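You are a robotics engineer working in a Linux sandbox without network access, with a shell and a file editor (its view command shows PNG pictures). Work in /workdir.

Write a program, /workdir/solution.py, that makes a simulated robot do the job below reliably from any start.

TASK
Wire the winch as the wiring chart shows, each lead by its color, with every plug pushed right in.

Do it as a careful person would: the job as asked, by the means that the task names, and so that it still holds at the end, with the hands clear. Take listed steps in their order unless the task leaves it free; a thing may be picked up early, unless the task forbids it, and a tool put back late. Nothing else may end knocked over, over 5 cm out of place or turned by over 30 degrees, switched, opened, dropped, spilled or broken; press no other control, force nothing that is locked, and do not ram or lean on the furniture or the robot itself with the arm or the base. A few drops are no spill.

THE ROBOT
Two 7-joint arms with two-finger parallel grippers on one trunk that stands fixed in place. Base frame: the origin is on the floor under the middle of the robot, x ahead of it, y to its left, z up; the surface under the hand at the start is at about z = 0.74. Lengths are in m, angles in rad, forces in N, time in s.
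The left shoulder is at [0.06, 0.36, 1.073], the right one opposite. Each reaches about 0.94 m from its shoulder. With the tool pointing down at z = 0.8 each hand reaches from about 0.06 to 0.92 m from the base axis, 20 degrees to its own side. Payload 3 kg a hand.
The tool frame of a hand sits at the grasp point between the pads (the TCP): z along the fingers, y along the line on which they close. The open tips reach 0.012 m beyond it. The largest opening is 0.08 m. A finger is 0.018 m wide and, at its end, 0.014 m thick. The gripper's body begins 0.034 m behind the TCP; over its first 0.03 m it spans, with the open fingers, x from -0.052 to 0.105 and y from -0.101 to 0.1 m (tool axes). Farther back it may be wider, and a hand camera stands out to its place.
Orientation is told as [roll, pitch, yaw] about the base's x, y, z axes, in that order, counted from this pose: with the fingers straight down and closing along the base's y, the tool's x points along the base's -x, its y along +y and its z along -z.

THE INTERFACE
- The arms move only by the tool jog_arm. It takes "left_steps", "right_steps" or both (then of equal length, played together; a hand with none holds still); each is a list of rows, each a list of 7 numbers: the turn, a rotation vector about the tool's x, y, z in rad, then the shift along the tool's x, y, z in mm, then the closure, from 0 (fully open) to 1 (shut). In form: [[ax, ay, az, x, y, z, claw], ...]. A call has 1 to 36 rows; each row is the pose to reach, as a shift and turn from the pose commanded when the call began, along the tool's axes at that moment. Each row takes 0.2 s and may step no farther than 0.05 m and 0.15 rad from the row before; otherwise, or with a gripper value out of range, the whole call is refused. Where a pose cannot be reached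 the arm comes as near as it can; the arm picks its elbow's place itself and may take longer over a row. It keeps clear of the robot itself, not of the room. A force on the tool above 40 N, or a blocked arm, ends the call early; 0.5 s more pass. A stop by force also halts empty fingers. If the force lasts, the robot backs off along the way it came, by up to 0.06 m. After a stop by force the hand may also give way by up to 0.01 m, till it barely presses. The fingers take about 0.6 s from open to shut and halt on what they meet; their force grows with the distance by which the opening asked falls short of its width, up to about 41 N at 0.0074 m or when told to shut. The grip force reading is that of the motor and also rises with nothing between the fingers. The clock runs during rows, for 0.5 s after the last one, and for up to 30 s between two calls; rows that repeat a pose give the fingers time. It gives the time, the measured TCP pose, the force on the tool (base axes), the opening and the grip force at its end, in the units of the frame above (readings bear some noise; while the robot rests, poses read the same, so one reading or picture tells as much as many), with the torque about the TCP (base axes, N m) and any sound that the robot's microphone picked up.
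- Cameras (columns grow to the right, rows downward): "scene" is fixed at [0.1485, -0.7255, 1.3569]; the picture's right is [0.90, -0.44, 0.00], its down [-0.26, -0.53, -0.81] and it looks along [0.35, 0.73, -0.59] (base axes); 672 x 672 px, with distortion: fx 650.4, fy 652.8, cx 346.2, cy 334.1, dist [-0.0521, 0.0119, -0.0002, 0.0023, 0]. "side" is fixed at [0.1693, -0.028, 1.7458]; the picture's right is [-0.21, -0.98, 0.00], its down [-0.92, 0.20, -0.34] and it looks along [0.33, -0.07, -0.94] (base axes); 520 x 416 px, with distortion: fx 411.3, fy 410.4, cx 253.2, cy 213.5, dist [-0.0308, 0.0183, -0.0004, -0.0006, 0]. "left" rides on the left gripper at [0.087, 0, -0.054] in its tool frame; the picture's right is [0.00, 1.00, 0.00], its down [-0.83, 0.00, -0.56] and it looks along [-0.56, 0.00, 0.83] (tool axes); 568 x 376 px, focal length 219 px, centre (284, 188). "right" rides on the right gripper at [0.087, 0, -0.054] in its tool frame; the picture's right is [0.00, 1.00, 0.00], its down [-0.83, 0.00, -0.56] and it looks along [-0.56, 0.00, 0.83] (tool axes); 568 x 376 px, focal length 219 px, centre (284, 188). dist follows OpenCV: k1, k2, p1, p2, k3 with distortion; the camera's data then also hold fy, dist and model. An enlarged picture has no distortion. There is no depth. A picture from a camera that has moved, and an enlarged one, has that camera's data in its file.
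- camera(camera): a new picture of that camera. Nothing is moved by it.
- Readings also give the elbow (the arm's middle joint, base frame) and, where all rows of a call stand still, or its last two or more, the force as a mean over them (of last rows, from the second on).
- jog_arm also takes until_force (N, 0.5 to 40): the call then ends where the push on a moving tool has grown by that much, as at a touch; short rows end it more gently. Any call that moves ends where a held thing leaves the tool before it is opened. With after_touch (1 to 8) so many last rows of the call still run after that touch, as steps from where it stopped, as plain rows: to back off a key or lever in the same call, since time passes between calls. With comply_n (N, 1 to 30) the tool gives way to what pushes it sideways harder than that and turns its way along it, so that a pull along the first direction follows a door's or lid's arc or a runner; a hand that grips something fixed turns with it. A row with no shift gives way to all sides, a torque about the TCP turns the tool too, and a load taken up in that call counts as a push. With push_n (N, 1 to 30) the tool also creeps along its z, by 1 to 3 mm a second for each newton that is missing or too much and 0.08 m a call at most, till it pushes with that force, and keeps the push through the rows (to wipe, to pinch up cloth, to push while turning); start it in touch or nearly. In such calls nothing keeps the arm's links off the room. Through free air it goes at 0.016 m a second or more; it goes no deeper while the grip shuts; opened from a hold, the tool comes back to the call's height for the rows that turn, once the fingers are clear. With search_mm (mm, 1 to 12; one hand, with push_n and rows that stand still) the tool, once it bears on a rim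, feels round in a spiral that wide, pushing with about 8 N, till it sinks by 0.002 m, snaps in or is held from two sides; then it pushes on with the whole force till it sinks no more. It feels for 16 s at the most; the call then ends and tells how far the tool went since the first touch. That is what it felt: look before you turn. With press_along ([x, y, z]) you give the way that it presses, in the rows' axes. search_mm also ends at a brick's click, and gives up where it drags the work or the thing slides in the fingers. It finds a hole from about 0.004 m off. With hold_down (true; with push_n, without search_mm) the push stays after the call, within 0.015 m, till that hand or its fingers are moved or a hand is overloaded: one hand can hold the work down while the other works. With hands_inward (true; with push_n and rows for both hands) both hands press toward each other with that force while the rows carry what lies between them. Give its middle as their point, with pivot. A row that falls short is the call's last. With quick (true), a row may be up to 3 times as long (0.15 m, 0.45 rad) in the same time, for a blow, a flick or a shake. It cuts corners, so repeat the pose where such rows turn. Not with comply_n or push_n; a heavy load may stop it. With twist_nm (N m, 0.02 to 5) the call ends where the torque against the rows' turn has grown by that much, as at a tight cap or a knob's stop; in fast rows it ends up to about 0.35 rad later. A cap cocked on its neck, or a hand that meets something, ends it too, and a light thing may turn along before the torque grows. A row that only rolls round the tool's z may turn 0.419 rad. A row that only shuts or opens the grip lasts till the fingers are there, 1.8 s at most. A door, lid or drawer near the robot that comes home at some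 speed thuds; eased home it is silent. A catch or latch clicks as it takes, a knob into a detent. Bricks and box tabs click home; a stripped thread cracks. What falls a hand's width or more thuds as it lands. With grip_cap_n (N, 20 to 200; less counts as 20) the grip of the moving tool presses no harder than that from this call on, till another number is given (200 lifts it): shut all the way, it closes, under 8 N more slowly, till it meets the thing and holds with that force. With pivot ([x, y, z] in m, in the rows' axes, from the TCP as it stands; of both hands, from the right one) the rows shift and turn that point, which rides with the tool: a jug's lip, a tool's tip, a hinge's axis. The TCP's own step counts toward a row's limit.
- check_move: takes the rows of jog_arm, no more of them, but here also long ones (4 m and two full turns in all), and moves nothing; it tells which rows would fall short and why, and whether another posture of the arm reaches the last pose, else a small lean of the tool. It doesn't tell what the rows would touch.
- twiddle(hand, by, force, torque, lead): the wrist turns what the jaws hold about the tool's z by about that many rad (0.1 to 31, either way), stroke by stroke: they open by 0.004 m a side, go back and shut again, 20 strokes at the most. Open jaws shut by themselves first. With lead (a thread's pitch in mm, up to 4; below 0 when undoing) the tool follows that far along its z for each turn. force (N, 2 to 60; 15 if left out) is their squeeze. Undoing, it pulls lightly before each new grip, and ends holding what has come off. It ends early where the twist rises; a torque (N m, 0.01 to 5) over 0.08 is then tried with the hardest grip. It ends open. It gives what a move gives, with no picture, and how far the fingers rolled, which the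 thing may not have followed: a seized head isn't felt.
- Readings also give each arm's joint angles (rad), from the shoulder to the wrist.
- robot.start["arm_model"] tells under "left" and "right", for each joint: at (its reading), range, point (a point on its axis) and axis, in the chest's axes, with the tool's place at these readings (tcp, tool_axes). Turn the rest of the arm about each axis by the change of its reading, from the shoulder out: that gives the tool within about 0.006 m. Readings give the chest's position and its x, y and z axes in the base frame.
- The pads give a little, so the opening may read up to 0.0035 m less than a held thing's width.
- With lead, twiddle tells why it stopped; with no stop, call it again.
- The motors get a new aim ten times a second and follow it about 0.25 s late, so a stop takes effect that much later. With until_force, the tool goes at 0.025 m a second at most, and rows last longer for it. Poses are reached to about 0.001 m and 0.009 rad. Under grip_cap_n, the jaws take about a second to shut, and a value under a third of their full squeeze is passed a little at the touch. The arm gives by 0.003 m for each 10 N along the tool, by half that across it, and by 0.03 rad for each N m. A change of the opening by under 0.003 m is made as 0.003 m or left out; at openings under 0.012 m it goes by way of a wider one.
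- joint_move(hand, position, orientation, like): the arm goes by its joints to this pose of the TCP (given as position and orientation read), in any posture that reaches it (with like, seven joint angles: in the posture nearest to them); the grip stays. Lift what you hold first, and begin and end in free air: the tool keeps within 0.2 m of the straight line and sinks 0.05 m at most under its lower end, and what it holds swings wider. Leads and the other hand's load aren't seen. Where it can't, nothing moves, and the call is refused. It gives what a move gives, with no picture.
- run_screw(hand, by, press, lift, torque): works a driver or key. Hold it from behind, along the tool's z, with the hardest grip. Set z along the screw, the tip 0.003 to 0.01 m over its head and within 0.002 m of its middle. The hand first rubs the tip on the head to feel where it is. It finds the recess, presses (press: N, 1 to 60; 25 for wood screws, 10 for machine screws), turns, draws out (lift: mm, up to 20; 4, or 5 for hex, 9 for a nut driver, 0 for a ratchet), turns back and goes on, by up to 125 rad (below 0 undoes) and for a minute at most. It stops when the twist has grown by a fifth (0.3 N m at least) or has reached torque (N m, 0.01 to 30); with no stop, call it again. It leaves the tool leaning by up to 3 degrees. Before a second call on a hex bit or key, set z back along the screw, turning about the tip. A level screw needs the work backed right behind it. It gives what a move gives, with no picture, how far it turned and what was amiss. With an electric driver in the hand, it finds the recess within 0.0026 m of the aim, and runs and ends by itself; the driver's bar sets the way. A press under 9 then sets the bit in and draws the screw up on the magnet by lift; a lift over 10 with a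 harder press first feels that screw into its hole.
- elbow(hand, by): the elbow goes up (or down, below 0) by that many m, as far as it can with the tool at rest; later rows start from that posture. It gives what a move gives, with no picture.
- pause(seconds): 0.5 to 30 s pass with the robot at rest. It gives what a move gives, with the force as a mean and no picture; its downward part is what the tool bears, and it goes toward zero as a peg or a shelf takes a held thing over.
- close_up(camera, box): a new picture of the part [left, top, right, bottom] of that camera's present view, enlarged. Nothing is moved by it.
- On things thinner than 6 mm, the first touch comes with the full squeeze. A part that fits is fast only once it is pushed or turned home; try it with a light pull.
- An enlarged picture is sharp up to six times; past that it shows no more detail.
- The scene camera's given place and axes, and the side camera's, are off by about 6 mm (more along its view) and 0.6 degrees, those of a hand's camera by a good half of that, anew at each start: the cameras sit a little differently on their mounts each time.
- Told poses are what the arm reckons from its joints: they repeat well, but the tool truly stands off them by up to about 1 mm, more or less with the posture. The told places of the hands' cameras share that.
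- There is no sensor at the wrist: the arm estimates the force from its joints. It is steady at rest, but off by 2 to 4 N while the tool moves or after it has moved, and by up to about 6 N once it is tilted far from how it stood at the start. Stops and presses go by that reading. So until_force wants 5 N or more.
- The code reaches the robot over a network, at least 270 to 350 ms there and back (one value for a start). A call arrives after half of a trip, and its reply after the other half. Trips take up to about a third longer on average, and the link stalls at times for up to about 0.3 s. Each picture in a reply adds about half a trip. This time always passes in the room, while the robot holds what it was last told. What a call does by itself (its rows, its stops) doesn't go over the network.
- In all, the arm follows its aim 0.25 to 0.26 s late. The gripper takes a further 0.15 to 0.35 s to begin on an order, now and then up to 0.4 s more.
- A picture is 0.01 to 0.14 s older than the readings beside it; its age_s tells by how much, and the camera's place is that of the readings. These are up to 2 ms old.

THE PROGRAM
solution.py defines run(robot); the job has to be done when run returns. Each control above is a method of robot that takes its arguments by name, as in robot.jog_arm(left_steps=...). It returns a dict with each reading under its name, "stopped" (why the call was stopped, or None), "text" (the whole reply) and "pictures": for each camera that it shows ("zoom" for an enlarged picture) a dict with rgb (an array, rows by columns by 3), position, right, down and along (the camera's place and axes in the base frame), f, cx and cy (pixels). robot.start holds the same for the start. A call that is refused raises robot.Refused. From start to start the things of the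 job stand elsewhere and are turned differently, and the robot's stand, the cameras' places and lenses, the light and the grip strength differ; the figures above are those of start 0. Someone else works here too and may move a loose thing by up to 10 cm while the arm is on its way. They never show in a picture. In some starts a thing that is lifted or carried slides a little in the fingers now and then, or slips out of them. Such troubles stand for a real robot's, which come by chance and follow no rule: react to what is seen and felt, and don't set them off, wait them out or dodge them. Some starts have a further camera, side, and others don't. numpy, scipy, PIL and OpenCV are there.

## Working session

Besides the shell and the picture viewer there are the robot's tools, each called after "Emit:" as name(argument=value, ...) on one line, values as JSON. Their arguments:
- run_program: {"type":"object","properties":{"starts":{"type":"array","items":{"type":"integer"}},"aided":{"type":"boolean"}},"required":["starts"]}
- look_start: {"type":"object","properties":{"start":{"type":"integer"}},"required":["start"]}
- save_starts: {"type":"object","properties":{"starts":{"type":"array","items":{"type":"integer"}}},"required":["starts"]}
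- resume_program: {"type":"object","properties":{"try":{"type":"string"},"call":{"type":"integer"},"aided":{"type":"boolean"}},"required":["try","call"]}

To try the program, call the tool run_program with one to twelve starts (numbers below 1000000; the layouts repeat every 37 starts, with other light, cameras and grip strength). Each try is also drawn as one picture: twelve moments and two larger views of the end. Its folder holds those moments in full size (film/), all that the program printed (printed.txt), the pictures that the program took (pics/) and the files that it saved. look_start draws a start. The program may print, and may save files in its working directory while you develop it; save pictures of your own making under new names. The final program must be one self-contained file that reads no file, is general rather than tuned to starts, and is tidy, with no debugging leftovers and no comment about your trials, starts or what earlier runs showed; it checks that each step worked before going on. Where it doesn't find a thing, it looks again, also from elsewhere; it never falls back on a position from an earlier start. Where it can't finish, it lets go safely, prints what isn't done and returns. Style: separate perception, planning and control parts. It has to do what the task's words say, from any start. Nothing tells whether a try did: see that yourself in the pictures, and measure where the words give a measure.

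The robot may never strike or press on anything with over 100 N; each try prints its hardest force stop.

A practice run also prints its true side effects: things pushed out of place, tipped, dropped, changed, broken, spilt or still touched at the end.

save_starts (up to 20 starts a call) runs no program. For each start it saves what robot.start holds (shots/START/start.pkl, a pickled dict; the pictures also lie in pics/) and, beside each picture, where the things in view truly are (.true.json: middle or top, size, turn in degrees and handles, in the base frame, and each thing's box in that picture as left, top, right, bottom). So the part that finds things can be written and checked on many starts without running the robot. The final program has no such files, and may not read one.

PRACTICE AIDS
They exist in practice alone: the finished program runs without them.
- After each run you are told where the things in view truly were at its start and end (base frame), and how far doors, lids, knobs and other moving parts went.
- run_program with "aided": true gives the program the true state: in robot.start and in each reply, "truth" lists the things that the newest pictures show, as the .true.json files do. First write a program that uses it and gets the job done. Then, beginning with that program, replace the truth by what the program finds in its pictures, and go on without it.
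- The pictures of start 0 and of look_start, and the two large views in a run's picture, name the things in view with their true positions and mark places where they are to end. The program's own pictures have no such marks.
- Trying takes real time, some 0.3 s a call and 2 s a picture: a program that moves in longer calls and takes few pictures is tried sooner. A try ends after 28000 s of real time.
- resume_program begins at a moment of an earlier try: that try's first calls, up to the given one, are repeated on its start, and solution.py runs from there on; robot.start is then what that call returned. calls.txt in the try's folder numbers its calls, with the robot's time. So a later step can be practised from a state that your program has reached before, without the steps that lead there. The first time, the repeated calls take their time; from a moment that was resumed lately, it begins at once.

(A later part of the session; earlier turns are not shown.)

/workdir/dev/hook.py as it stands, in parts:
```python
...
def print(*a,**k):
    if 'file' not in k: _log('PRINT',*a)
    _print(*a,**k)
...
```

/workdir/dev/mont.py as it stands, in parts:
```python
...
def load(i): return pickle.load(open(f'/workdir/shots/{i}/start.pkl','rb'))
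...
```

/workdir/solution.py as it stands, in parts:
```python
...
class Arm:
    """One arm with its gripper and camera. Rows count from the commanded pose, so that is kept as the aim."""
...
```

View /workdir/v/end033b.png

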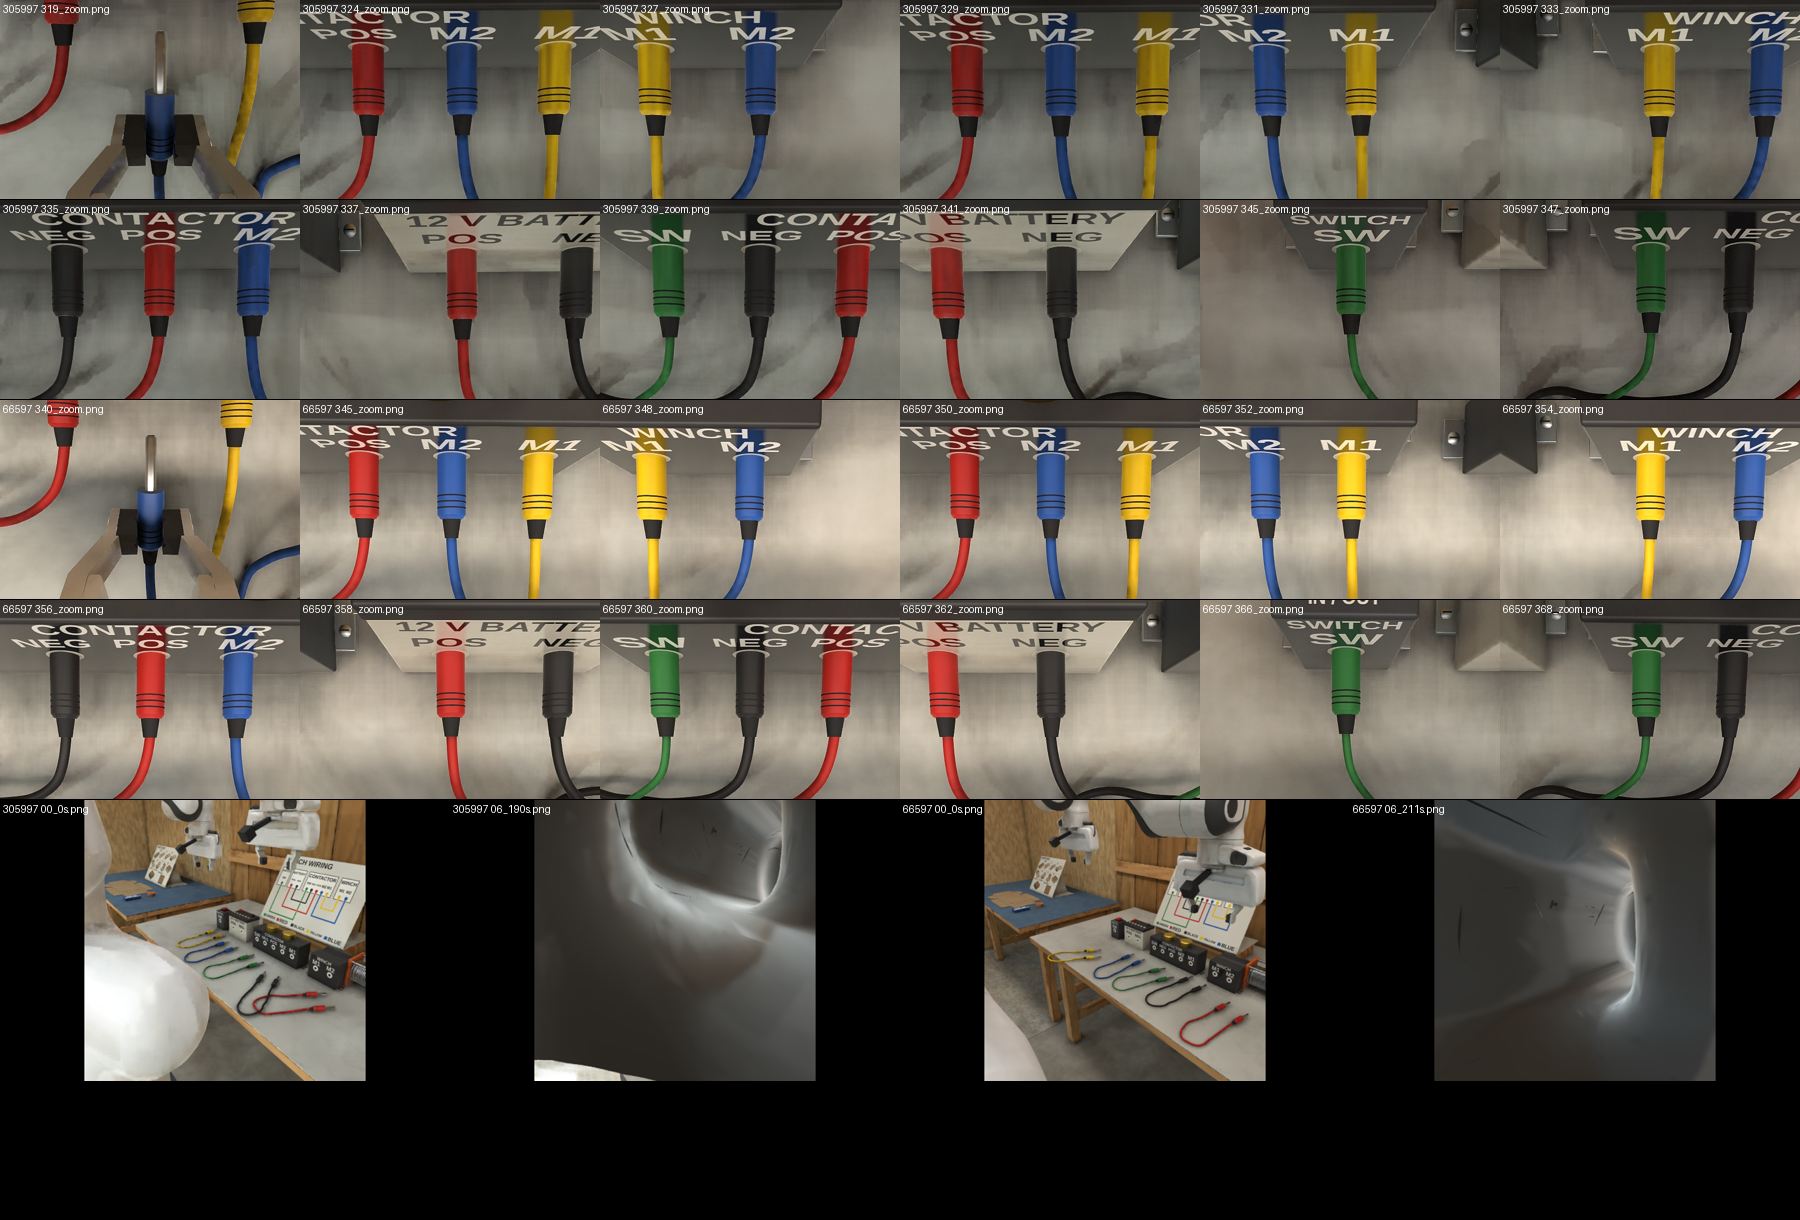

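```bash
cd /workdir && grep -n -i "park\|scene" solution.py | head -50; ls shots | head -50 | tr '\n' ' '; python3 - <<'E'
import pickle,glob,numpy as np
for f in sorted(glob.glob('shots/*/start.pkl'),key=lambda s:int(s.split('/')[1])):
    s=pickle.load(open(f,'rb'))
    n=int(f.split('/')[1])
    p=s['pictures']
    print(n,np.round(p['scene']['position'],2),np.round(p['side']['position'],2) if 'side' in p else None,'elbows',np.round(s['left_elbow'],2),np.round(s['right_elbow'],2))
print(305997%37,66597%37)
E
```

```text
732:def parking_places(order, places, row):
961:        self.parked = {}      # colour: the place, left of the devices, where it waits
1239:        return colour not in self.parked and all(self.wiring[index] != colour for index in self.gaps)
1314:        self.parked = parking_places(order, self.places, self.row)
1315:        for colour, place in self.parked.items():
1318:            while colour in self.parked and (topmost := self.parked.popitem()[0]) != colour:
0 1 10 11 12 13 14 15 16 17 18 181 19 2 20 21 22 23 24 25 26 27 28 29 3 30 31 32 33 34 35 36 4 5 6 7 8 9 0 [ 0.15 -0.73  1.36] [ 0.17 -0.03  1.75] elbows [0.15 0.32 1.38] [ 0.02 -0.36  1.4 ]
1 [0.21 0.92 1.26] [0.49 0.46 1.79] elbows [0.03 0.36 1.4 ] [ 0.24 -0.3   1.34]
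2 [ 0.47 -0.55  1.52] [ 0.65 -0.24  2.12] elbows [0.12 0.36 1.39] [ 0.11 -0.33  1.39]
3 [-0.25  1.42  1.38] [0.19 0.8  1.29] elbows [-0.04  0.35  1.39] [ 0.23 -0.31  1.35]
4 [ 0.71 -0.6   1.58] [0.41 0.14 1.79] elbows [0.06 0.35 1.4 ] [ 0.12 -0.34  1.39]
5 [0.25 0.87 1.15] [0.53 0.09 1.81] elbows [0.02 0.36 1.4 ] [ 0.12 -0.33  1.39]
6 [ 0.66 -0.62  1.58] [0.49 0.27 1.76] elbows [0.05 0.35 1.4 ] [ 0.1  -0.34  1.4 ]
7 [ 0.1  -0.55  1.44] [0.35 0.02 1.79] elbows [0.19 0.34 1.37] [ 0.12 -0.34  1.39]
8 [0.45 0.77 1.48] [0.48 0.16 1.8 ] elbows [0.   0.36 1.4 ] [ 0.22 -0.3   1.35]
9 [0.1  0.81 1.37] [0.41 0.18 1.81] elbows [-0.02  0.36  1.39] [ 0.12 -0.31  1.39]
10 [0.08 0.6  1.49] [-0.41  1.07  1.82] elbows [0.09 0.36 1.4 ] [ 0.11 -0.33  1.39]
11 [0.29 1.01 1.63] [-0.01 -1.    1.28] elbows [0.03 0.35 1.4 ] [ 0.09 -0.35  1.4 ]
12 [-0.31  1.26  1.58] [0.27 0.2  1.78] elbows [0.11 0.36 1.4 ] [ 0.13 -0.33  1.39]
13 [0.22 0.58 1.44] [ 0.53 -0.7   1.44] elbows [0.14 0.35 1.39] [ 0.12 -0.35  1.39]
14 [ 0.19 -0.05  1.77] [0.51 0.35 2.1 ] elbows [0.09 0.34 1.4 ] [ 0.07 -0.35  1.4 ]
15 [ 0.1  -0.6   1.42] [ 0.29 -0.01  1.78] elbows [0.02 0.35 1.4 ] [ 0.09 -0.35  1.4 ]
16 [ 0.14 -0.67  1.42] [0.32 0.05 1.78] elbows [0.21 0.33 1.36] [ 0.11 -0.35  1.4 ]
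17 [0.07 0.61 1.39] [ 0.06 -0.66  1.39] elbows [0.11 0.34 1.4 ] [ 0.18 -0.34  1.38]
18 [ 0.18 -0.68  1.23] [0.43 0.08 1.81] elbows [-0.02  0.36  1.39] [ 0.11 -0.34  1.39]
19 [ 0.16 -0.58  1.26] [-0.17  1.41  1.42] elbows [0.04 0.36 1.4 ] [ 0.17 -0.32  1.38]
20 [0.19 0.56 1.56] [0.32 0.03 1.8 ] elbows [0.11 0.35 1.4 ] [ 0.11 -0.34  1.39]
21 [0.16 1.11 2.08] [0.47 0.06 1.81] elbows [0.1  0.35 1.4 ] [ 0.18 -0.33  1.37]
22 [ 0.15 -0.7   1.09] [ 0.36 -0.05  1.76] elbows [0.09 0.35 1.4 ] [ 0.11 -0.35  1.4 ]
23 [ 0.42 -0.53  1.5 ] [0.32 0.09 1.75] elbows [0.12 0.36 1.39] [ 0.15 -0.31  1.38]
24 [ 0.11 -0.66  1.46] [ 0.42 -0.05  1.82] elbows [0.12 0.34 1.39] [ 0.09 -0.36  1.4 ]
25 [ 0.13 -0.69  1.27] [0.74 0.31 1.75] elbows [0.1  0.35 1.4 ] [ 0.12 -0.33  1.39]
26 [0.28 0.76 1.36] [0.4  0.14 1.79] elbows [0.01 0.35 1.4 ] [ 0.11 -0.34  1.4 ]
27 [0.25 0.69 1.29] [0.52 0.07 1.8 ] elbows [-0.    0.35  1.39] [ 0.1  -0.35  1.4 ]
28 [ 0.14 -0.64  1.49] [ 0.19 -0.05  1.76] elbows [0.18 0.32 1.37] [ 0.15 -0.35  1.39]
29 [-0.    0.61  1.39] [ 0.33 -0.07  1.79] elbows [0.02 0.35 1.4 ] [ 0.14 -0.34  1.39]
30 [ 0.06 -0.55  1.27] [ 0.52 -0.06  1.81] elbows [0.12 0.34 1.39] [ 0.17 -0.35  1.38]
31 [ 0.19 -0.96  1.59] [ 0.42 -0.2   1.79] elbows [0.1  0.34 1.4 ] [ 0.05 -0.35  1.4 ]
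32 [0.73 0.68 1.5 ] [-0.08  1.14  1.96] elbows [0.01 0.35 1.4 ] [ 0.17 -0.32  1.38]
33 [-0.06  1.08  1.26] [ 0.31 -0.07  1.77] elbows [0.01 0.35 1.4 ] [ 0.16 -0.34  1.38]
34 [ 0.74 -1.13  2.15] [ 0.52 -0.31  1.76] elbows [0.16 0.33 1.38] [ 0.07 -0.35  1.4 ]
35 [ 0.13 -0.57  1.44] [0.3  0.04 1.77] elbows [0.19 0.33 1.37] [ 0.07 -0.35  1.4 ]
36 [0.03 0.98 1.64] [0.61 0.27 1.8 ] elbows [0.03 0.35 1.4 ] [ 0.11 -0.33  1.39]
181 [ 0.2  -0.64  1.28] [0.47 0.2  1.81] elbows [0.05 0.35 1.4 ] [ 0.16 -0.32  1.38]
7 34
```

```bash
cd /workdir && sed -n 640,960p solution.py
```

```text
def clearance(pose, opening, row, plugs):
    """The least gap between the hand, as it comes down and closes, and the devices, the chart or these plugs."""
    fingers = [finger for width in np.arange(opening, BARREL_RADIUS, -0.03) for finger in finger_points(width)]
    points = pose.position + np.vstack([HAND_POINTS, *fingers]) @ pose.axes.T
    depth = row.depth(points)
    gap = min(np.maximum(-depth, points[:, 2] - DEVICES_TOP).min(), 0.09 - depth.max())
    for plug in plugs:
        nearest = plug.at(np.clip((points - plug.centre) @ plug.axis, BOOT, TIP))
        radius = np.where((nearest - plug.centre) @ plug.axis > COLLAR, PIN_RADIUS, BARREL_RADIUS)
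        offsets = np.maximum(points - nearest, [-np.inf, -np.inf, 0])
        gap = min(gap, (np.linalg.norm(offsets, axis=1) - radius).min())
    return gap


@dataclass
class Grasp:
    pose: Pose
    heading: float
    opening: float
    grip: Grip
    cost: float


def grasps(plug):
    """All ways to take a plug, by its barrel or its cable. Fingers that meet it askew turn it and shove it on."""
    for (lean, camera_ahead), back, skew, slack in product(STANCES, HOLDS, np.linspace(-1, 1, 9), (0.008, 0.004)):
        grip, heading, spot = Grip.from_table(lean, back, camera_ahead), plug.heading + skew, plug.at(PADS_AHEAD - back)
        rise = spot[2] - LYING_Z
        pose = grip.pose(spot - min(0, rise) * UP + (back - PADS_AHEAD) * direction(heading), heading)
        grip = Grip(lean - plug.pitch, back + 0.013 * abs(skew), grip.above - np.clip(rise, 0, FEEL), camera_ahead)
        opening = min(FULL_OPENING, 2 * (BARREL_RADIUS / np.cos(skew) + 0.012 * abs(np.tan(skew)) + slack))
        cost = (STANCES[lean, camera_ahead] + HOLDS[back] + 2 * abs(skew) + 5 * skew ** 2 + 200 * (0.008 - slack)
                + 18 * max(0, min(plug.pitch, LEAN - grip.lean)))
        yield Grasp(pose, heading, opening, grip, cost)


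def caught(points, grasp, plug, reach):
    """How many of these points beside a plug the fingers close on, within reach ahead of and behind the pads."""
    offsets = points - grasp.pose.position
    return np.sum((np.abs(offsets @ direction(grasp.heading) - PADS_AHEAD) < reach)
                  & (np.abs(offsets @ grasp.pose.axes[:, 1]) < grasp.opening / 2 + 0.014)
                  & (np.abs((points - plug.centre) @ direction(plug.heading + np.pi / 2)) > BARREL_RADIUS + 0.004))


def hindrance(grasp, plug, row, sight, seated, wary):
    """The cost of what lies in a grasp's way: endless for devices, plugs and, if wary, cables that are wired."""
    beside = [row.along(other.centre) - row.along(grasp.pose.position) for other in seated]
    if grasp.grip.on_cable and seated and min(beside) < 0.04 and max(beside) > -0.04:
        return np.inf   # the fingers could not tell this cable from one that is wired
    wired = {other.colour for other in seated} - {plug.colour}
    if wary and any(caught(sight.cover[colour], grasp, plug, 0.018) > 2 for colour in wired):
        return np.inf   # a finger would hook into its loop
    gap = clearance(grasp.pose, grasp.opening, row, [other for other in sight.plugs if other is not plug] + seated)
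    cables = sum(caught(points, grasp, plug, 0.012) for points in sight.cover.values())
    return 600 * max(0, 0.006 - gap) + 0.3 * cables if gap > 0.001 else np.inf


def left_to_right(plugs, place=-0.1):
    """A lead's loose plugs in their order as seen from its bend, going by a place on the cables behind them."""
    left = np.cross(UP, sum(plug.axis for plug in plugs))
    return sorted(plugs, key=lambda plug: -plug.at(place) @ left)


def crossed(plugs):
    """Whether the cables of a lead's loose plugs cross behind them."""
    return left_to_right(plugs)[0] is not left_to_right(plugs, 0.0)[0]


def strays(plugs, row, edge):
    """The colours of those plugs that, or whose cables, lie left of this place along the row."""
    return [plug.colour for plug in plugs if row.along(plug.at(np.array([0, -0.12]))).max() > edge]


def entry_pose(row, index, grip, gap):
    """The hand's pose with the held plug in line with a socket, and its tip this far in front of it."""
    return grip.pose(row.sockets[index] - (TIP + gap) * row.inward, row.heading)


def work_order(wiring):
    """The colours with their two sockets, in an order that keeps the table to the right of the work free.

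    Leads go in from left to right, and the first plug of each leaves the second lying to its right.
    Where that is among finished leads, the first plug takes the lead's right-hand socket.
    """
    pairs = {colour: [index for index, name in enumerate(wiring) if name == colour] for colour in COLOURS}
    order, last_used = {}, -1
    for colour, (left, right) in sorted(pairs.items(), key=lambda item: item[1][1]):
        order[colour] = (left, right) if left > last_used else (right, left)
        last_used = right
    return order


def parking_places(order, places, row):
    """New places, left of the devices, for the leads that lie where others are to be wired before them."""
    in_the_way, right_end = set(), np.inf
    for colour, sockets in order.items():
        if places.get(colour, -np.inf) > right_end - 0.03:
            in_the_way.add(colour)
        right_end = row.places[max(sockets)]
    spots = row.places[0] + np.linspace(0.24, 0.125, len(in_the_way))
    return dict(zip(sorted(in_the_way, key=lambda colour: -places[colour]), spots))


def waiting_place(row):
    """Where a lead that is fetched back waits its turn, right of the devices."""
    return row.places[-1] - 0.13


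@dataclass
class Errand:
    """Where a plug is wanted: in a socket if there is one, and else on the table at a place along the row."""
    place: float
    socket: int = None
    hanging: bool = False     # the lead has to be lifted high, over others or to unwind
    tethered: bool = False    # the lead's other plug is in already
    overshoot: float = 0.0    # going this far beyond the place draws the free plug up close


@dataclass
class Transfer:
    """One hand's move with a plug. It ends in front of a socket, or over the spot where the plug is laid down."""
    hand: str
    plug: Plug
    grasp: Grasp
    way: list
    spot: Pose
    to_socket: bool
    cost: float


def route(hand, kinematics, row, plug, grasp, errand):
    """The transfer with this hand and grasp that does the errand, or gets as far as it can; or None."""
    def pose(along, height=DRAG_Z, splay=SPLAY * errand.tethered):
        return grasp.grip.pose(row.point(LYING_DEPTH, along, height), row.heading - splay)

    def way_to(end):
        if errand.hanging:
            return [pose(start, HANG_Z), pose(end, HANG_Z), pose(end)]
        return [pose(end + errand.overshoot)] * bool(errand.overshoot) + [pose(end)]

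    start = row.along(plug.centre)
    if not kinematics.reaches(grasp.pose, grasp.pose.shifted(HOVER * UP)):
        return None
    for end in np.linspace(errand.place, start, 2 + int(abs(start - errand.place) / 0.025)):
        if kinematics.reaches(pose(end, LYING_Z), *way_to(end)[::-1]):
            break
    else:
        return None
    if abs(kinematics.posture(grasp.pose)[6] - kinematics.posture(pose(end))[6]) > 3.8:
        return None     # the wrist would go the long way round and wind up the lead
    if errand.socket is not None and grasp.grip.suits_socket:
        before, home = (entry_pose(row, errand.socket, grasp.grip, gap) for gap in (0.035, -0.04))
        way = way_to(errand.place) * errand.hanging + [pose(row.places[errand.socket], splay=0), before]
        if kinematics.reaches(home, *way):
            return Transfer(hand, plug, grasp, way, pose(end), True, 0)
    return Transfer(hand, plug, grasp, way_to(end), pose(end), False,
                    REGRASP_COST * (errand.socket is not None) + 20 * abs(end - errand.place))


def plan_transfer(arms, row, plugs, sight, seated, errand, failures):
    """The cheapest transfer of one of these plugs, of which the first is preferred; None if there is none.

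    After failures the costs are shaken up, so that another grasp gets its turn; after many, it is less wary.
    """
    options = [(grasp.cost + 6 * ((rank + failures // 3) % len(plugs)) + 2 * failures * chance, plug, grasp)
               for rank, plug in enumerate(plugs)
               for grasp, chance in zip(grasps(plug), iter(np.random.default_rng(failures).random, None))]
    best, least = None, np.inf
    for cost, plug, grasp in sorted(options, key=lambda option: option[0]):
        cost += hindrance(grasp, plug, row, sight, seated, failures < 7) if cost < least else np.inf
        for hand, kinematics in arms.items():
            crossing = max(0, -kinematics.side * (plug.centre[1] + row.point(0, errand.place, 0)[1]))
            transfer = cost + crossing < least and route(hand, kinematics, row, plug, grasp, errand)
            if transfer and cost + crossing + transfer.cost < least:
                best, least = transfer, cost + crossing + transfer.cost
    return best


# ---------------------------------------------------------------------------------------------
# Control
# ---------------------------------------------------------------------------------------------

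OVERVIEW_Z = TABLE_Z + 0.23
RELEASE_OPENING = 0.028     # wide enough to let go, narrow enough to pass between seated plugs
DESCENT = np.r_[np.linspace(0.046, 0.01, 10), np.linspace(0.006, -FEEL, 6)]     # heights over a grasp, slowing
TOUCH_FORCE = 6
PUSH_FORCE = 30
OVERTRAVEL = 0.014          # how far a push is commanded beyond home, as the arm gives under it
HOME = 0.0025               # a plug is home with its collar no farther than this from the socket
ATTEMPTS = 11
MOST_SNAGS = 5


class Mishap(Exception):
    """A step did not work out."""


class Refusal(Mishap):
    """A move could not be made, and nothing has moved."""


class Snag(Mishap):
    """A move through free air was stopped by a force."""


class Arm:
    """One arm with its gripper and camera. Rows count from the commanded pose, so that is kept as the aim."""

    def __init__(self, robot, hand):
        self.robot, self.hand, self.reply = robot, hand, robot.start
        self.kinematics = Kinematics(robot.start, hand)
        self.aim, self.closure, self.mount = self.pose, 0.0, np.zeros(6)
        self.touchdown = None     # the hand's last pose down on the table
        self.first_view = View(robot.start["pictures"][hand], hand, self.pose, self.opening)

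    @property
    def pose(self):
        turn = Rotation.from_euler("xyz", self.reply[f"{self.hand}_orientation"])
        return Pose(np.array(self.reply[f"{self.hand}_position"]), turn.as_matrix() @ FINGERS_DOWN)

    @property
    def opening(self):
        return self.reply[f"{self.hand}_width"]

    def call(self, control, **arguments):
        try:
            return control(**arguments)
        except self.robot.Refused as refusal:
            raise Refusal(f"a call was refused: {refusal}") from refusal

    def jog(self, *goals, opening=None, step=0.04, rest=0, **guard):
        """Straight moves through the goals. With a guard it tells whether the call was stopped early."""
        if opening is not None:
            self.closure = float(np.clip(1 - opening / FULL_OPENING, 0, 1))
        poses = [self.aim]
        for goal in goals or [self.aim]:
            poses += poses[-1].path_to(goal, step, 0.12)
        rows = [[*self.aim.turn_to(pose).tolist(),
                 *(1000 * (pose.position - self.aim.position) @ self.aim.axes).tolist(), self.closure]
                for pose in poses[1:] + poses[-1:] * rest]
        self.reply = self.call(self.robot.jog_arm, **{f"{self.hand}_steps": rows}, **guard)
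        stopped = self.reply["stopped"]
        self.aim = self.pose if stopped or "push_n" in guard else poses[-1]
        if self.pose.position[2] < LYING_Z + 0.025:
            self.touchdown = self.pose
        if not guard and (goals or stopped):
            self.check_arrival()
        return bool(stopped)

    def check_arrival(self):
        stopped = self.reply["stopped"]
        if stopped:
            raise (Snag if "force" in stopped else Mishap)(stopped.split(";")[0])
        if np.linalg.norm(self.pose.position - self.aim.position) > 0.006:
            raise Mishap(f"the {self.hand} hand fell short")

    def swing(self, goal):
        """One move by the joints."""
        joints = self.kinematics.posture(goal)
        if joints is None:
            raise Refusal(f"a pose is out of the {self.hand} hand's reach")
        orientation = Rotation.from_matrix(goal.axes @ FINGERS_DOWN).as_euler("xyz")
        self.reply = self.call(self.robot.joint_move, hand=self.hand, position=goal.position.tolist(),
                               orientation=orientation.tolist(), like=joints.tolist())
        self.aim = self.pose if self.reply["stopped"] else goal
        self.check_arrival()

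    def travel(self, goal, step=0.45, turn=1.2):
        """A long move by the joints, in parts short enough to stay near the straight line; else straight along it."""
        for pose in self.pose.path_to(goal, step, turn)[:-1]:
            with suppress(Refusal):
                self.swing(pose)
        try:
            self.swing(goal)
        except Refusal:
            self.jog(goal)

    def approach(self, goal):
        """Travels with the empty hand. Where the wrist has to roll far, it does so high over the table."""
        joints = self.kinematics.posture(goal)
        if joints is not None and abs(joints[6] - self.reply[f"{self.hand}_joint angles"][6]) > 2.2:
            for pose in (self.pose, goal):
                if pose.position[2] < OVERVIEW_Z - 0.05 and self.kinematics.reaches(pose.at_height(OVERVIEW_Z)):
                    self.travel(pose.at_height(OVERVIEW_Z), turn=np.inf)
        self.travel(goal)

    def look(self, points=None):
        """A picture from the hand's camera, enlarged round the points if there are any."""
        if points is None:
            picture = self.call(self.robot.camera, camera=self.hand)["pictures"][self.hand]
        else:
            first, now = self.first_view, self.pose
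            pixels = first.project(first.tool.position + (points - now.position) @ now.axes @ first.tool.axes.T)
            size = np.array(first.rgb.shape[1::-1])
            box = np.r_[np.clip(pixels.min(axis=0) - 4, 0, size - 40), np.clip(pixels.max(axis=0) + 4, 40, size)]
            picture = self.call(self.robot.close_up, camera=self.hand, box=box.astype(int).tolist())["pictures"]["zoom"]
        view = View(picture, self.hand, self.pose, self.opening)
        view.remount(self.mount)
        return view

    def holds(self, grip):
        """Whether the shut fingers stand as far apart as the plug's barrel, or its cable, makes them."""
        return self.closure == 1 and (0.001 if grip.on_cable else 0.0115) < self.opening < 0.016

    def press(self, way):
        """Presses the held plug along this way, feeling for the hole. Tells whether it snapped in."""
        self.jog(rest=4, push_n=PUSH_FORCE, press_along=(way @ self.aim.axes).tolist(), search_mm=6)
        return "snap" in self.reply["text"]

    def shove(self, shift):
        """Pushes the held plug straight on, by this much at the most."""
        self.jog(self.aim.shifted(shift), step=0.002, until_force=PUSH_FORCE + 3)


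class Job:
    def __init__(self, robot):
        self.arms = {hand: Arm(robot, hand) for hand in ("left", "right")}
        self.active = None
        self.row = self.wiring = None
        self.places = {}      # colour: where along the row its leftmost loose plug was last seen
        self.gaps = {}        # socket with a plug in it: how far that stands out from home
```

```bash
cd /workdir && sed -n 960,1348p solution.py
```

```text
        self.gaps = {}        # socket with a plug in it: how far that stands out from home
        self.parked = {}      # colour: the place, left of the devices, where it waits
        self.pushes = []      # the socket of every push so far
        self.attempt = self.snags = 0

    def use(self, hand):
        """Gives the table to one hand, or to none; the other waits at its side."""
        if self.active not in (None, hand):
            arm = self.arms[self.active]
            side = arm.kinematics.side
            arm.travel(Pose(np.array([0.45, 0.6 * side, 1.05]), attitude(0.3 * side, LEAN)), step=0.6)
        self.active = hand
        return self.arms.get(hand)

    def go_to(self, pose, *also):
        """Brings an empty hand to the pose: the one at work if it reaches this and the other poses."""
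        for hand in sorted(self.arms, key=lambda hand: hand != self.active):
            if self.arms[hand].kinematics.reaches(pose, *also):
                arm = self.use(hand)
                arm.approach(pose)
                return arm
        raise Mishap("a pose is out of both hands' reach")

    def survey(self):
        """Finds the sockets, calibrates both cameras on them and reads the chart."""
        for ahead, aside in ((0.48, 0.0), (0.48, 0.12), (0.48, -0.12), (0.56, 0.05), (0.42, -0.05)):
            views = []
            for arm in self.arms.values():
                across = aside + 0.28 * arm.kinematics.side
                arm.jog(Pose(np.array([ahead, across, 1.02]), attitude(0, 0.3, camera_ahead=False)))
                views += [arm.look(around(np.array([ahead + 0.24, across + half, SOCKET_Z]), 0.1, 0.16, 0.012))
                          for half in (-0.15, 0.15)]
            row = find_row(views)
            if row:
                break
        else:
            raise Mishap("the sockets were not all found")

        def stand(depth, along, height):
            point = row.point(depth, along - 0.6 * row.origin[1], height)
            return point + max(0.0, 0.45 - point[0]) * row.inward

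        def half_row(side):
            return around(row.point(0, 0.11 * side, SOCKET_Z), 0.02, 0.2, 0.02)

        for arm in self.arms.values():
            side = arm.kinematics.side
            arm.jog(Pose(stand(-0.16, 0.34 * side, 0.96), attitude(row.heading - 0.5 * side, 0.15, camera_ahead=False)))
            views.append(arm.look(half_row(side)))
        for hand in ("right", "left"):
            arm = self.use(hand)
            side = arm.kinematics.side
            arm.travel(Pose(stand(-0.2, 0.09 * side, 0.9), attitude(row.heading, 1.1)), turn=np.inf)
            views.append(arm.look(half_row(side)))
            arm.travel(Pose(stand(-0.24, 0.04 * side, 1.0), attitude(row.heading, 1.4)))
            views.append(arm.look(around(row.point(0.1, 0, 0.93), 0.1, 0.25, 0.12)))
            self.wiring = self.wiring or read_chart(views[-1], row)
        self.row, mounts = adjust_row(views, row)
        for hand, arm in self.arms.items():
            arm.mount = mounts[hand]
        for depth, along in ((-0.15, 0.0), (-0.2, 0.1), (-0.2, -0.1)):
            if not self.wiring:
                arm = self.go_to(Pose(stand(depth, along, 1.05), attitude(row.heading, 1.4)))
                self.wiring = read_chart(arm.look(around(row.point(0.2, 0, 0.95), 0.05, 0.22, 0.12)), self.row)
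        if not self.wiring:
            raise Mishap("the chart could not be read")

    def socket_plug(self, index):
        """The plug that belongs in a socket, as it stands when it is home."""
        return Plug(self.wiring[index], self.row.sockets[index] - COLLAR * self.row.inward, self.row.heading)

    def is_home(self, index):
        """Whether a plug is seen to be home. Once it has had a second firm push, more is put down to the camera."""
        return self.gaps.get(index, np.inf) <= (HOME if self.pushes.count(index) < 2 else 2 * HOME)

    def seated_plugs(self):
        return [replace(self.socket_plug(index), centre=self.socket_plug(index).at(-gap))
                for index, gap in self.gaps.items()]

    def find(self, colour):
        """Looks for a lead where it was last seen, then all over the table. Gives its loose plugs and the sight."""
        known = [self.places[colour] + offset for offset in np.roll((-0.03, 0.09, -0.12), -self.attempt)[:2]
                 if colour in self.places]
        for depth, along in [*product([-0.17], known), *product((-0.17, -0.25), (0.2, -0.2, 0.45, -0.45))]:
            pose = Pose(self.row.point(depth, along, OVERVIEW_Z), attitude(self.row.heading, LEAN))
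            try:
                sight = scan_table(self.go_to(pose).look(), self.row, self.seated_plugs())
            except Snag:
                raise
            except Mishap:
                continue
            for plug in sorted(sight.plugs, key=lambda plug: self.row.along(plug.centre)):
                self.places[plug.colour] = self.row.along(plug.centre)
            if any(plug.colour == colour for plug in sight.plugs):
                return left_to_right([plug for plug in sight.plugs if plug.colour == colour]), sight
        raise Mishap(f"no loose {colour} plug was seen")

    def crosses_wiring(self, start, end):
        low, high = (end, start - 0.05) if end < start else (start + 0.05, end)
        return any(low < self.row.places[index] < high for index in self.gaps)

    def plan(self, hands, plugs, sight, errand):
        arms = {hand: self.arms[hand].kinematics for hand in hands}
        transfer = plan_transfer(arms, self.row, plugs, sight, self.seated_plugs(), errand, max(0, self.attempt - 1))
        if transfer is None:
            raise Mishap(f"no hand can take the {plugs[0].colour} plug")
        return transfer

    def take(self, rough, sight, errand):
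        """Measures the plug of a roughly planned transfer from close by and lifts it. Gives the exact transfer."""
        arm, colour = self.use(rough.hand), rough.plug.colour
        arm.approach(rough.grasp.pose.shifted(HOVER * UP))
        plug = measure_plug(arm.look(around(rough.plug.centre, 0.048, 0.048, 0.008)), rough.plug)
        if plug is None:
            raise Mishap(f"the {colour} plug is not where it was")
        others = [other for other in sight.plugs if other is not rough.plug]
        transfer = self.plan([rough.hand], [plug], replace(sight, plugs=others), errand)
        grasp = transfer.grasp
        if np.linalg.norm(arm.aim.turn_to(grasp.pose)) > 0.35:
            arm.approach(grasp.pose.shifted(HOVER * UP))
        arm.jog(grasp.pose.shifted(0.05 * UP), opening=grasp.opening, rest=2)
        arm.jog(*(grasp.pose.shifted(height * UP) for height in DESCENT), until_force=TOUCH_FORCE)
        if arm.pose.position[2] > grasp.pose.position[2] + 0.007:
            raise Mishap(f"something lies in the fingers' way to the {colour} plug")
        arm.jog(arm.aim.at_height(arm.pose.position[2] + 0.0005), opening=0)
        if not arm.holds(grasp.grip):
            raise Mishap(f"the fingers missed the {colour} plug")
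        raised = arm.aim.shifted(0.01 * UP)
        arm.jog(raised, self.drawn_back(raised), self.drawn_back(raised).at_height(max(DRAG_Z, raised.position[2])))
        return transfer

    def drawn_back(self, pose):
        """The pose, moved clear of the seated plugs."""
        return pose.shifted(min(0, -0.11 - self.row.depth(pose.position)) * self.row.inward)

    def carry(self, transfer, way):
        arm = self.arms[transfer.hand]
        for pose in way:
            self.places[transfer.plug.colour] = self.row.along((arm.pose.position + pose.position) / 2)
            arm.travel(pose, step=0.25)
            if not arm.holds(transfer.grasp.grip):
                raise Mishap(f"the {transfer.plug.colour} plug slipped in the fingers")
        self.places[transfer.plug.colour] = self.row.along(arm.pose.position)

    def let_go(self):
        """Lays down what the hand at work holds, and lifts the open hand."""
        arm = self.arms[self.active]
        if arm.closure == 1 and arm.opening > 0.001 and arm.pose.position[2] > LYING_Z + 0.02:
            with suppress(Mishap):
                low = self.drawn_back(arm.pose).at_height(LYING_Z + 0.03)
                if np.linalg.norm(low.position - arm.pose.position) > 0.06:
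                    arm.travel(low.at_height(DRAG_Z), step=0.25)
                arm.jog(low, low.at_height(LYING_Z + 0.0095), step=0.006, until_force=TOUCH_FORCE)
        with suppress(Mishap):
            arm.jog(opening=max(arm.opening, RELEASE_OPENING), rest=1)
        with suppress(Mishap):
            arm.jog(arm.aim.at_height(max(arm.aim.position[2], LYING_Z + HOVER + 0.01)))

    def unhook(self):
        """Frees a hand that a cable holds back, by opening it wide where it last touched down and that is slack."""
        arm = self.arms[self.active]
        self.snags += 1
        if self.snags > MOST_SNAGS:
            raise Mishap("a hand keeps getting caught")
        self.gaps = dict.fromkeys(self.gaps, 1.5 * HOME)    # the tug may have loosened any plug
        if arm.touchdown and np.linalg.norm(arm.touchdown.position - arm.pose.position) < 0.25:
            with suppress(Mishap):
                arm.travel(arm.touchdown.shifted(0.04 * UP))
                arm.jog(arm.touchdown, step=0.004, until_force=TOUCH_FORCE)
                arm.jog(opening=0.04 + 0.015 * self.snags, rest=2)

    def push_home(self, arm, grip, index):
        """Pushes the held plug into the socket in front of it and lets go. One that has not gone in is drawn back."""
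        row = self.row
        if not arm.press(row.inward):
            if row.depth(arm.pose.position) < row.depth(entry_pose(row, index, grip, -0.015).position):
                arm.jog(entry_pose(row, index, grip, 0.035), step=0.004)
                return False
            arm.shove(OVERTRAVEL * row.inward)
        self.leave_seated(arm, index)
        return True

    def leave_seated(self, arm, index):
        """Lets go of a plug that has been pushed in, and rises to where it can be inspected."""
        self.gaps[index] = 0.0
        self.pushes.append(index)
        arm.jog(opening=RELEASE_OPENING, rest=1)
        arm.jog(arm.pose.shifted(0.035 * UP - 0.015 * self.row.inward), self.inspection_pose(index))

    def insert(self, transfer, index):
        """Measures how the plug sits in the fingers, lines it up and pushes it home. Tells whether it went in."""
        arm, grip, row, colour = self.arms[transfer.hand], transfer.grasp.grip, self.row, self.wiring[index]
        for _ in range(2):
            centre = arm.pose.position + grip.back * row.inward - grip.above * UP
            held = measure_held(arm.look(around(centre, 0.048, 0.02, 0.008)), Plug(colour, centre, row.heading))
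            grip = held and grip.corrected(arm.pose.position, held)
            if not (grip and grip.suits_socket):
                return False
            arm.jog(entry_pose(row, index, grip, 0.008))
            if self.push_home(arm, grip, index):
                return True
        return False

    def plug_in(self, index):
        """One try at getting a loose plug into a socket. It may end with the plug laid down for another grip."""
        colour, row = self.wiring[index], self.row
        partner = next((other for other in self.gaps if self.wiring[other] == colour), None)
        if self.attempt in (3, 7) and colour in self.places and self.make_room(index, partner):
            return
        plugs, sight = self.find(colour)
        plug = plugs[0]     # taken by its right plug, a lead would trail to the left, under the wired ones
        beyond_wiring = self.crosses_wiring(self.places[colour], row.places[index])
        if partner is not None:
            if self.attempt < 2 and self.clear_strays(sight, row.places[max(index, partner)]):
                return
            errand = Errand(row.places[partner] - TRAIL, index, tethered=True)
        elif crossed(plugs) and self.attempt < ATTEMPTS - 2:
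            plug = plugs[self.attempt % 2]      # only a lift by the cable that lies on top undoes a crossing
            errand = Errand(row.places[index] - TRAIL if beyond_wiring else self.places[colour], hanging=True)
        elif beyond_wiring:
            errand = Errand(row.places[index] - 0.07, index, hanging=True)
        else:
            errand = Errand(row.places[index], index)
        transfer = self.take(self.plan(self.arms, [plug], sight, errand), sight, errand)
        self.carry(transfer, transfer.way)
        if transfer.to_socket:
            if self.insert(transfer, index):
                self.places[colour] = row.places[index] - TRAIL
                return
            print(f"The {colour} plug sits badly in the fingers or did not go in; taking it anew.")
            self.carry(transfer, [transfer.spot])
        self.let_go()

    def inspection_pose(self, index):
        return Pose(self.row.sockets[index] - 0.095 * self.row.inward + 0.07 * UP, attitude(self.row.heading, LEAN))

    def inspect(self, index):
        """Measures how far a socket's plug stands out, and forgets the plug if it is not there."""
        pose, plug, arm = self.inspection_pose(index), self.socket_plug(index), self.arms.get(self.active)
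        if arm is None or np.linalg.norm(arm.pose.position - pose.position) > 0.01:
            arm = self.go_to(pose)
        self.gaps[index] = seating_gap(arm.look(around(plug.at(-0.02), 0.045, 0.04, 0.008)), plug)
        if self.gaps[index] is None:
            del self.gaps[index]

    def grip_seated(self, index):
        """Shuts a hand on the plug that stands in a socket."""
        grip = Grip.from_table()
        pose = grip.pose(self.socket_plug(index).at(-self.gaps[index]), self.row.heading)
        arm = self.go_to(self.inspection_pose(index), entry_pose(self.row, index, grip, -0.04))
        arm.jog(pose.shifted(0.035 * UP - 0.015 * self.row.inward), opening=RELEASE_OPENING, rest=2)
        arm.jog(pose, step=0.005, until_force=TOUCH_FORCE)
        arm.jog(opening=0)
        return arm, Grasp(pose, self.row.heading, RELEASE_OPENING, grip, 0)

    def push_again(self, index):
        """Takes a plug that is only partly in its socket, and pushes it home."""
        arm, grasp = self.grip_seated(index)
        if not arm.holds(grasp.grip):
            del self.gaps[index]
            raise Mishap(f"the fingers missed the {self.wiring[index]} plug in its socket")
        arm.shove((self.gaps[index] + OVERTRAVEL) * self.row.inward)
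        self.leave_seated(arm, index)

    def lay_out_anew(self, index):
        """Pulls a lead's one seated plug, and lifts the lead high to free its other plug before laying it down."""
        print(f"Laying the {self.wiring[index]} lead out anew.")
        arm, grasp = self.grip_seated(index)
        errand = Errand(self.row.places[index] - TRAIL, hanging=True)
        transfer = route(arm.hand, arm.kinematics, self.row, self.socket_plug(index), grasp, errand)
        pulled = entry_pose(self.row, index, grasp.grip, 0.035)
        if transfer and arm.holds(grasp.grip) and not arm.jog(pulled, step=0.003, until_force=PUSH_FORCE + 8):
            del self.gaps[index]
            self.carry(transfer, [self.drawn_back(pulled)] + transfer.way)
        else:
            arm.jog(opening=RELEASE_OPENING, rest=1)
        self.let_go()

    def lies_loose(self, colour):
        return colour not in self.parked and all(self.wiring[index] != colour for index in self.gaps)

    def draw_aside(self, colour, at_least_to=np.inf):
        """Moves a loose lead some way to the right, if there is room. Tells whether it was moved."""
        return not self.shift(colour, max(min(self.places[colour] - 0.12, at_least_to), waiting_place(self.row)))

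    def clear_strays(self, sight, edge):
        """Draws aside a loose lead that would be wired over, left of this edge. Tells whether it did."""
        return any(self.lies_loose(colour) and self.draw_aside(colour, edge - 0.1)
                   for colour in strays(sight.plugs, self.row, edge))

    def make_room(self, index, partner):
        """Frees a plug that cannot be taken, by moving its own lead or a loose one near it. Tells whether it did."""
        colour = self.wiring[index]
        if partner is None:
            return self.draw_aside(colour, self.row.places[index])
        near = [name for name in self.places
                if self.lies_loose(name) and abs(self.places[name] - self.places[colour]) < 0.15]
        if not any(map(self.draw_aside, near)):
            self.lay_out_anew(partner)
        return True

    def connect(self, *sockets):
        """One step toward having the plugs home in these sockets, in turn. Tells whether that is seen to be so."""
        index = next((index for index in sockets if not self.is_home(index)), sockets[-1])
        if index not in self.gaps:
            self.plug_in(index)
        elif not self.is_home(index):
            self.push_again(index)
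        if index in self.gaps:
            self.inspect(index)
        return all(map(self.is_home, sockets))

    def wire(self, first, second):
        self.persist(self.connect, first)
        if first in self.gaps:
            self.persist(self.connect, first, second)

    def shift(self, colour, place):
        """One try at getting a lead's left plug to a place along the row. Tells whether it lies there already."""
        plugs, sight = self.find(colour)
        start = self.places[colour]
        if abs(start - place) < 0.06:
            return True
        hanging = self.crosses_wiring(start, place)
        if place > start:
            errand = Errand(place, hanging=hanging, overshoot=0.04)
        else:
            plugs, errand = plugs[::-1], Errand(place - TRAIL, hanging=hanging)
        rough = self.plan(self.arms, plugs, sight, errand)
        if abs(self.row.along(rough.spot.position - rough.plug.centre + self.row.origin)) < 0.04:
            return True
        transfer = self.take(rough, sight, errand)
        self.carry(transfer, transfer.way)
        self.let_go()
        return False

    def persist(self, step, *arguments):
        """Repeats a step until it tells that it is finished, letting go after every mishap."""
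        for self.attempt in range(ATTEMPTS):
            try:
                if step(*arguments):
                    return
            except Mishap as mishap:
                print(f"Trying again: {mishap}.")
                if isinstance(mishap, Snag):
                    self.unhook()
                self.let_go()

    def work(self):
        self.survey()
        order = work_order(self.wiring)
        for colour in COLOURS:
            if colour not in self.places:
                self.persist(self.find, colour)
        self.parked = parking_places(order, self.places, self.row)
        for colour, place in self.parked.items():
            self.persist(self.shift, colour, place)
        for colour, sockets in order.items():
            while colour in self.parked and (topmost := self.parked.popitem()[0]) != colour:
                self.persist(self.shift, topmost, waiting_place(self.row))      # it may lie on the one that is wanted
            self.wire(*sockets)
        for _ in range(3):      # go over all sockets until none needs another push
            pushes = len(self.pushes)
            for sockets in reversed(order.values()):
                self.wire(*sockets)
            if len(self.pushes) == pushes:
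                break

    def finish(self):
        """Takes the hands clear and tells what is not done."""
        if self.active:
            self.let_go()
            with suppress(Mishap):
                self.use(None)
        missing = [f"{colour} in socket {index + 1} from the left" for index, colour in enumerate(self.wiring or [])
                   if not self.is_home(index)]
        if not self.wiring:
            print("Not done: no lead is plugged in.")
        else:
            print(f"Not done: {', '.join(missing)}." if missing else "All plugs are home.")


def run(robot):
    job = Job(robot)
    try:
        job.work()
    except Mishap as mishap:
        print(f"Stopping: {mishap}.")
    job.finish()
```

```bash
cd /workdir/dev && cat force.py; cat mk.sh; cat > stops.py <<'E'


_plain_call = Arm.call


def _logged_call(self, control, **arguments):
    import traceback
    reply = _plain_call(self, control, **arguments)
    stopped = reply.get("stopped")
    text = reply.get("text", "")
    if stopped and ("until_force" not in arguments or "40" in str(stopped) or "above" in str(stopped)) or "40 N" in text:
        chain = ">".join(f.name for f in traceback.extract_stack()[-6:-1])
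        print("STOP", reply.get("t"), chain, {k: v for k, v in arguments.items() if "steps" not in k}, "|", stopped, "|",
              reply.get(f"{self.hand}_position"), reply.get(f"{self.hand}_wrist_force"), "|", text[:300].replace("\n", " "))
    return reply


Arm.call = _logged_call
E
sh mk.sh stops.py; tail -5 ../solution.py; python3 -c "import ast;ast.parse(open('/workdir/solution.py').read())"
```

```text
# ===== experiment: crossed rule off for one start =====
_run2=run
def run(robot):
    global crossed
    import os
    _log('cwd',os.getcwd(),robot.start['left_position'])
    if abs(robot.start['pictures']['scene']['position'][0]-0.6679)<0.001: crossed=lambda plugs:False
    _run2(robot)
cd /workdir/dev; cat p0.py p1.py $( [ -f p2.py ] && echo p2.py ) p3.py p4.py > lib.py; cat lib.py "$@" > ../solution.py; python -m py_compile ../solution.py; python -m pyflakes lib.py 2>/dev/null
              reply.get(f"{self.hand}_position"), reply.get(f"{self.hand}_wrist_force"), "|", text[:300].replace("\n", " "))
    return reply


Arm.call = _logged_call
```

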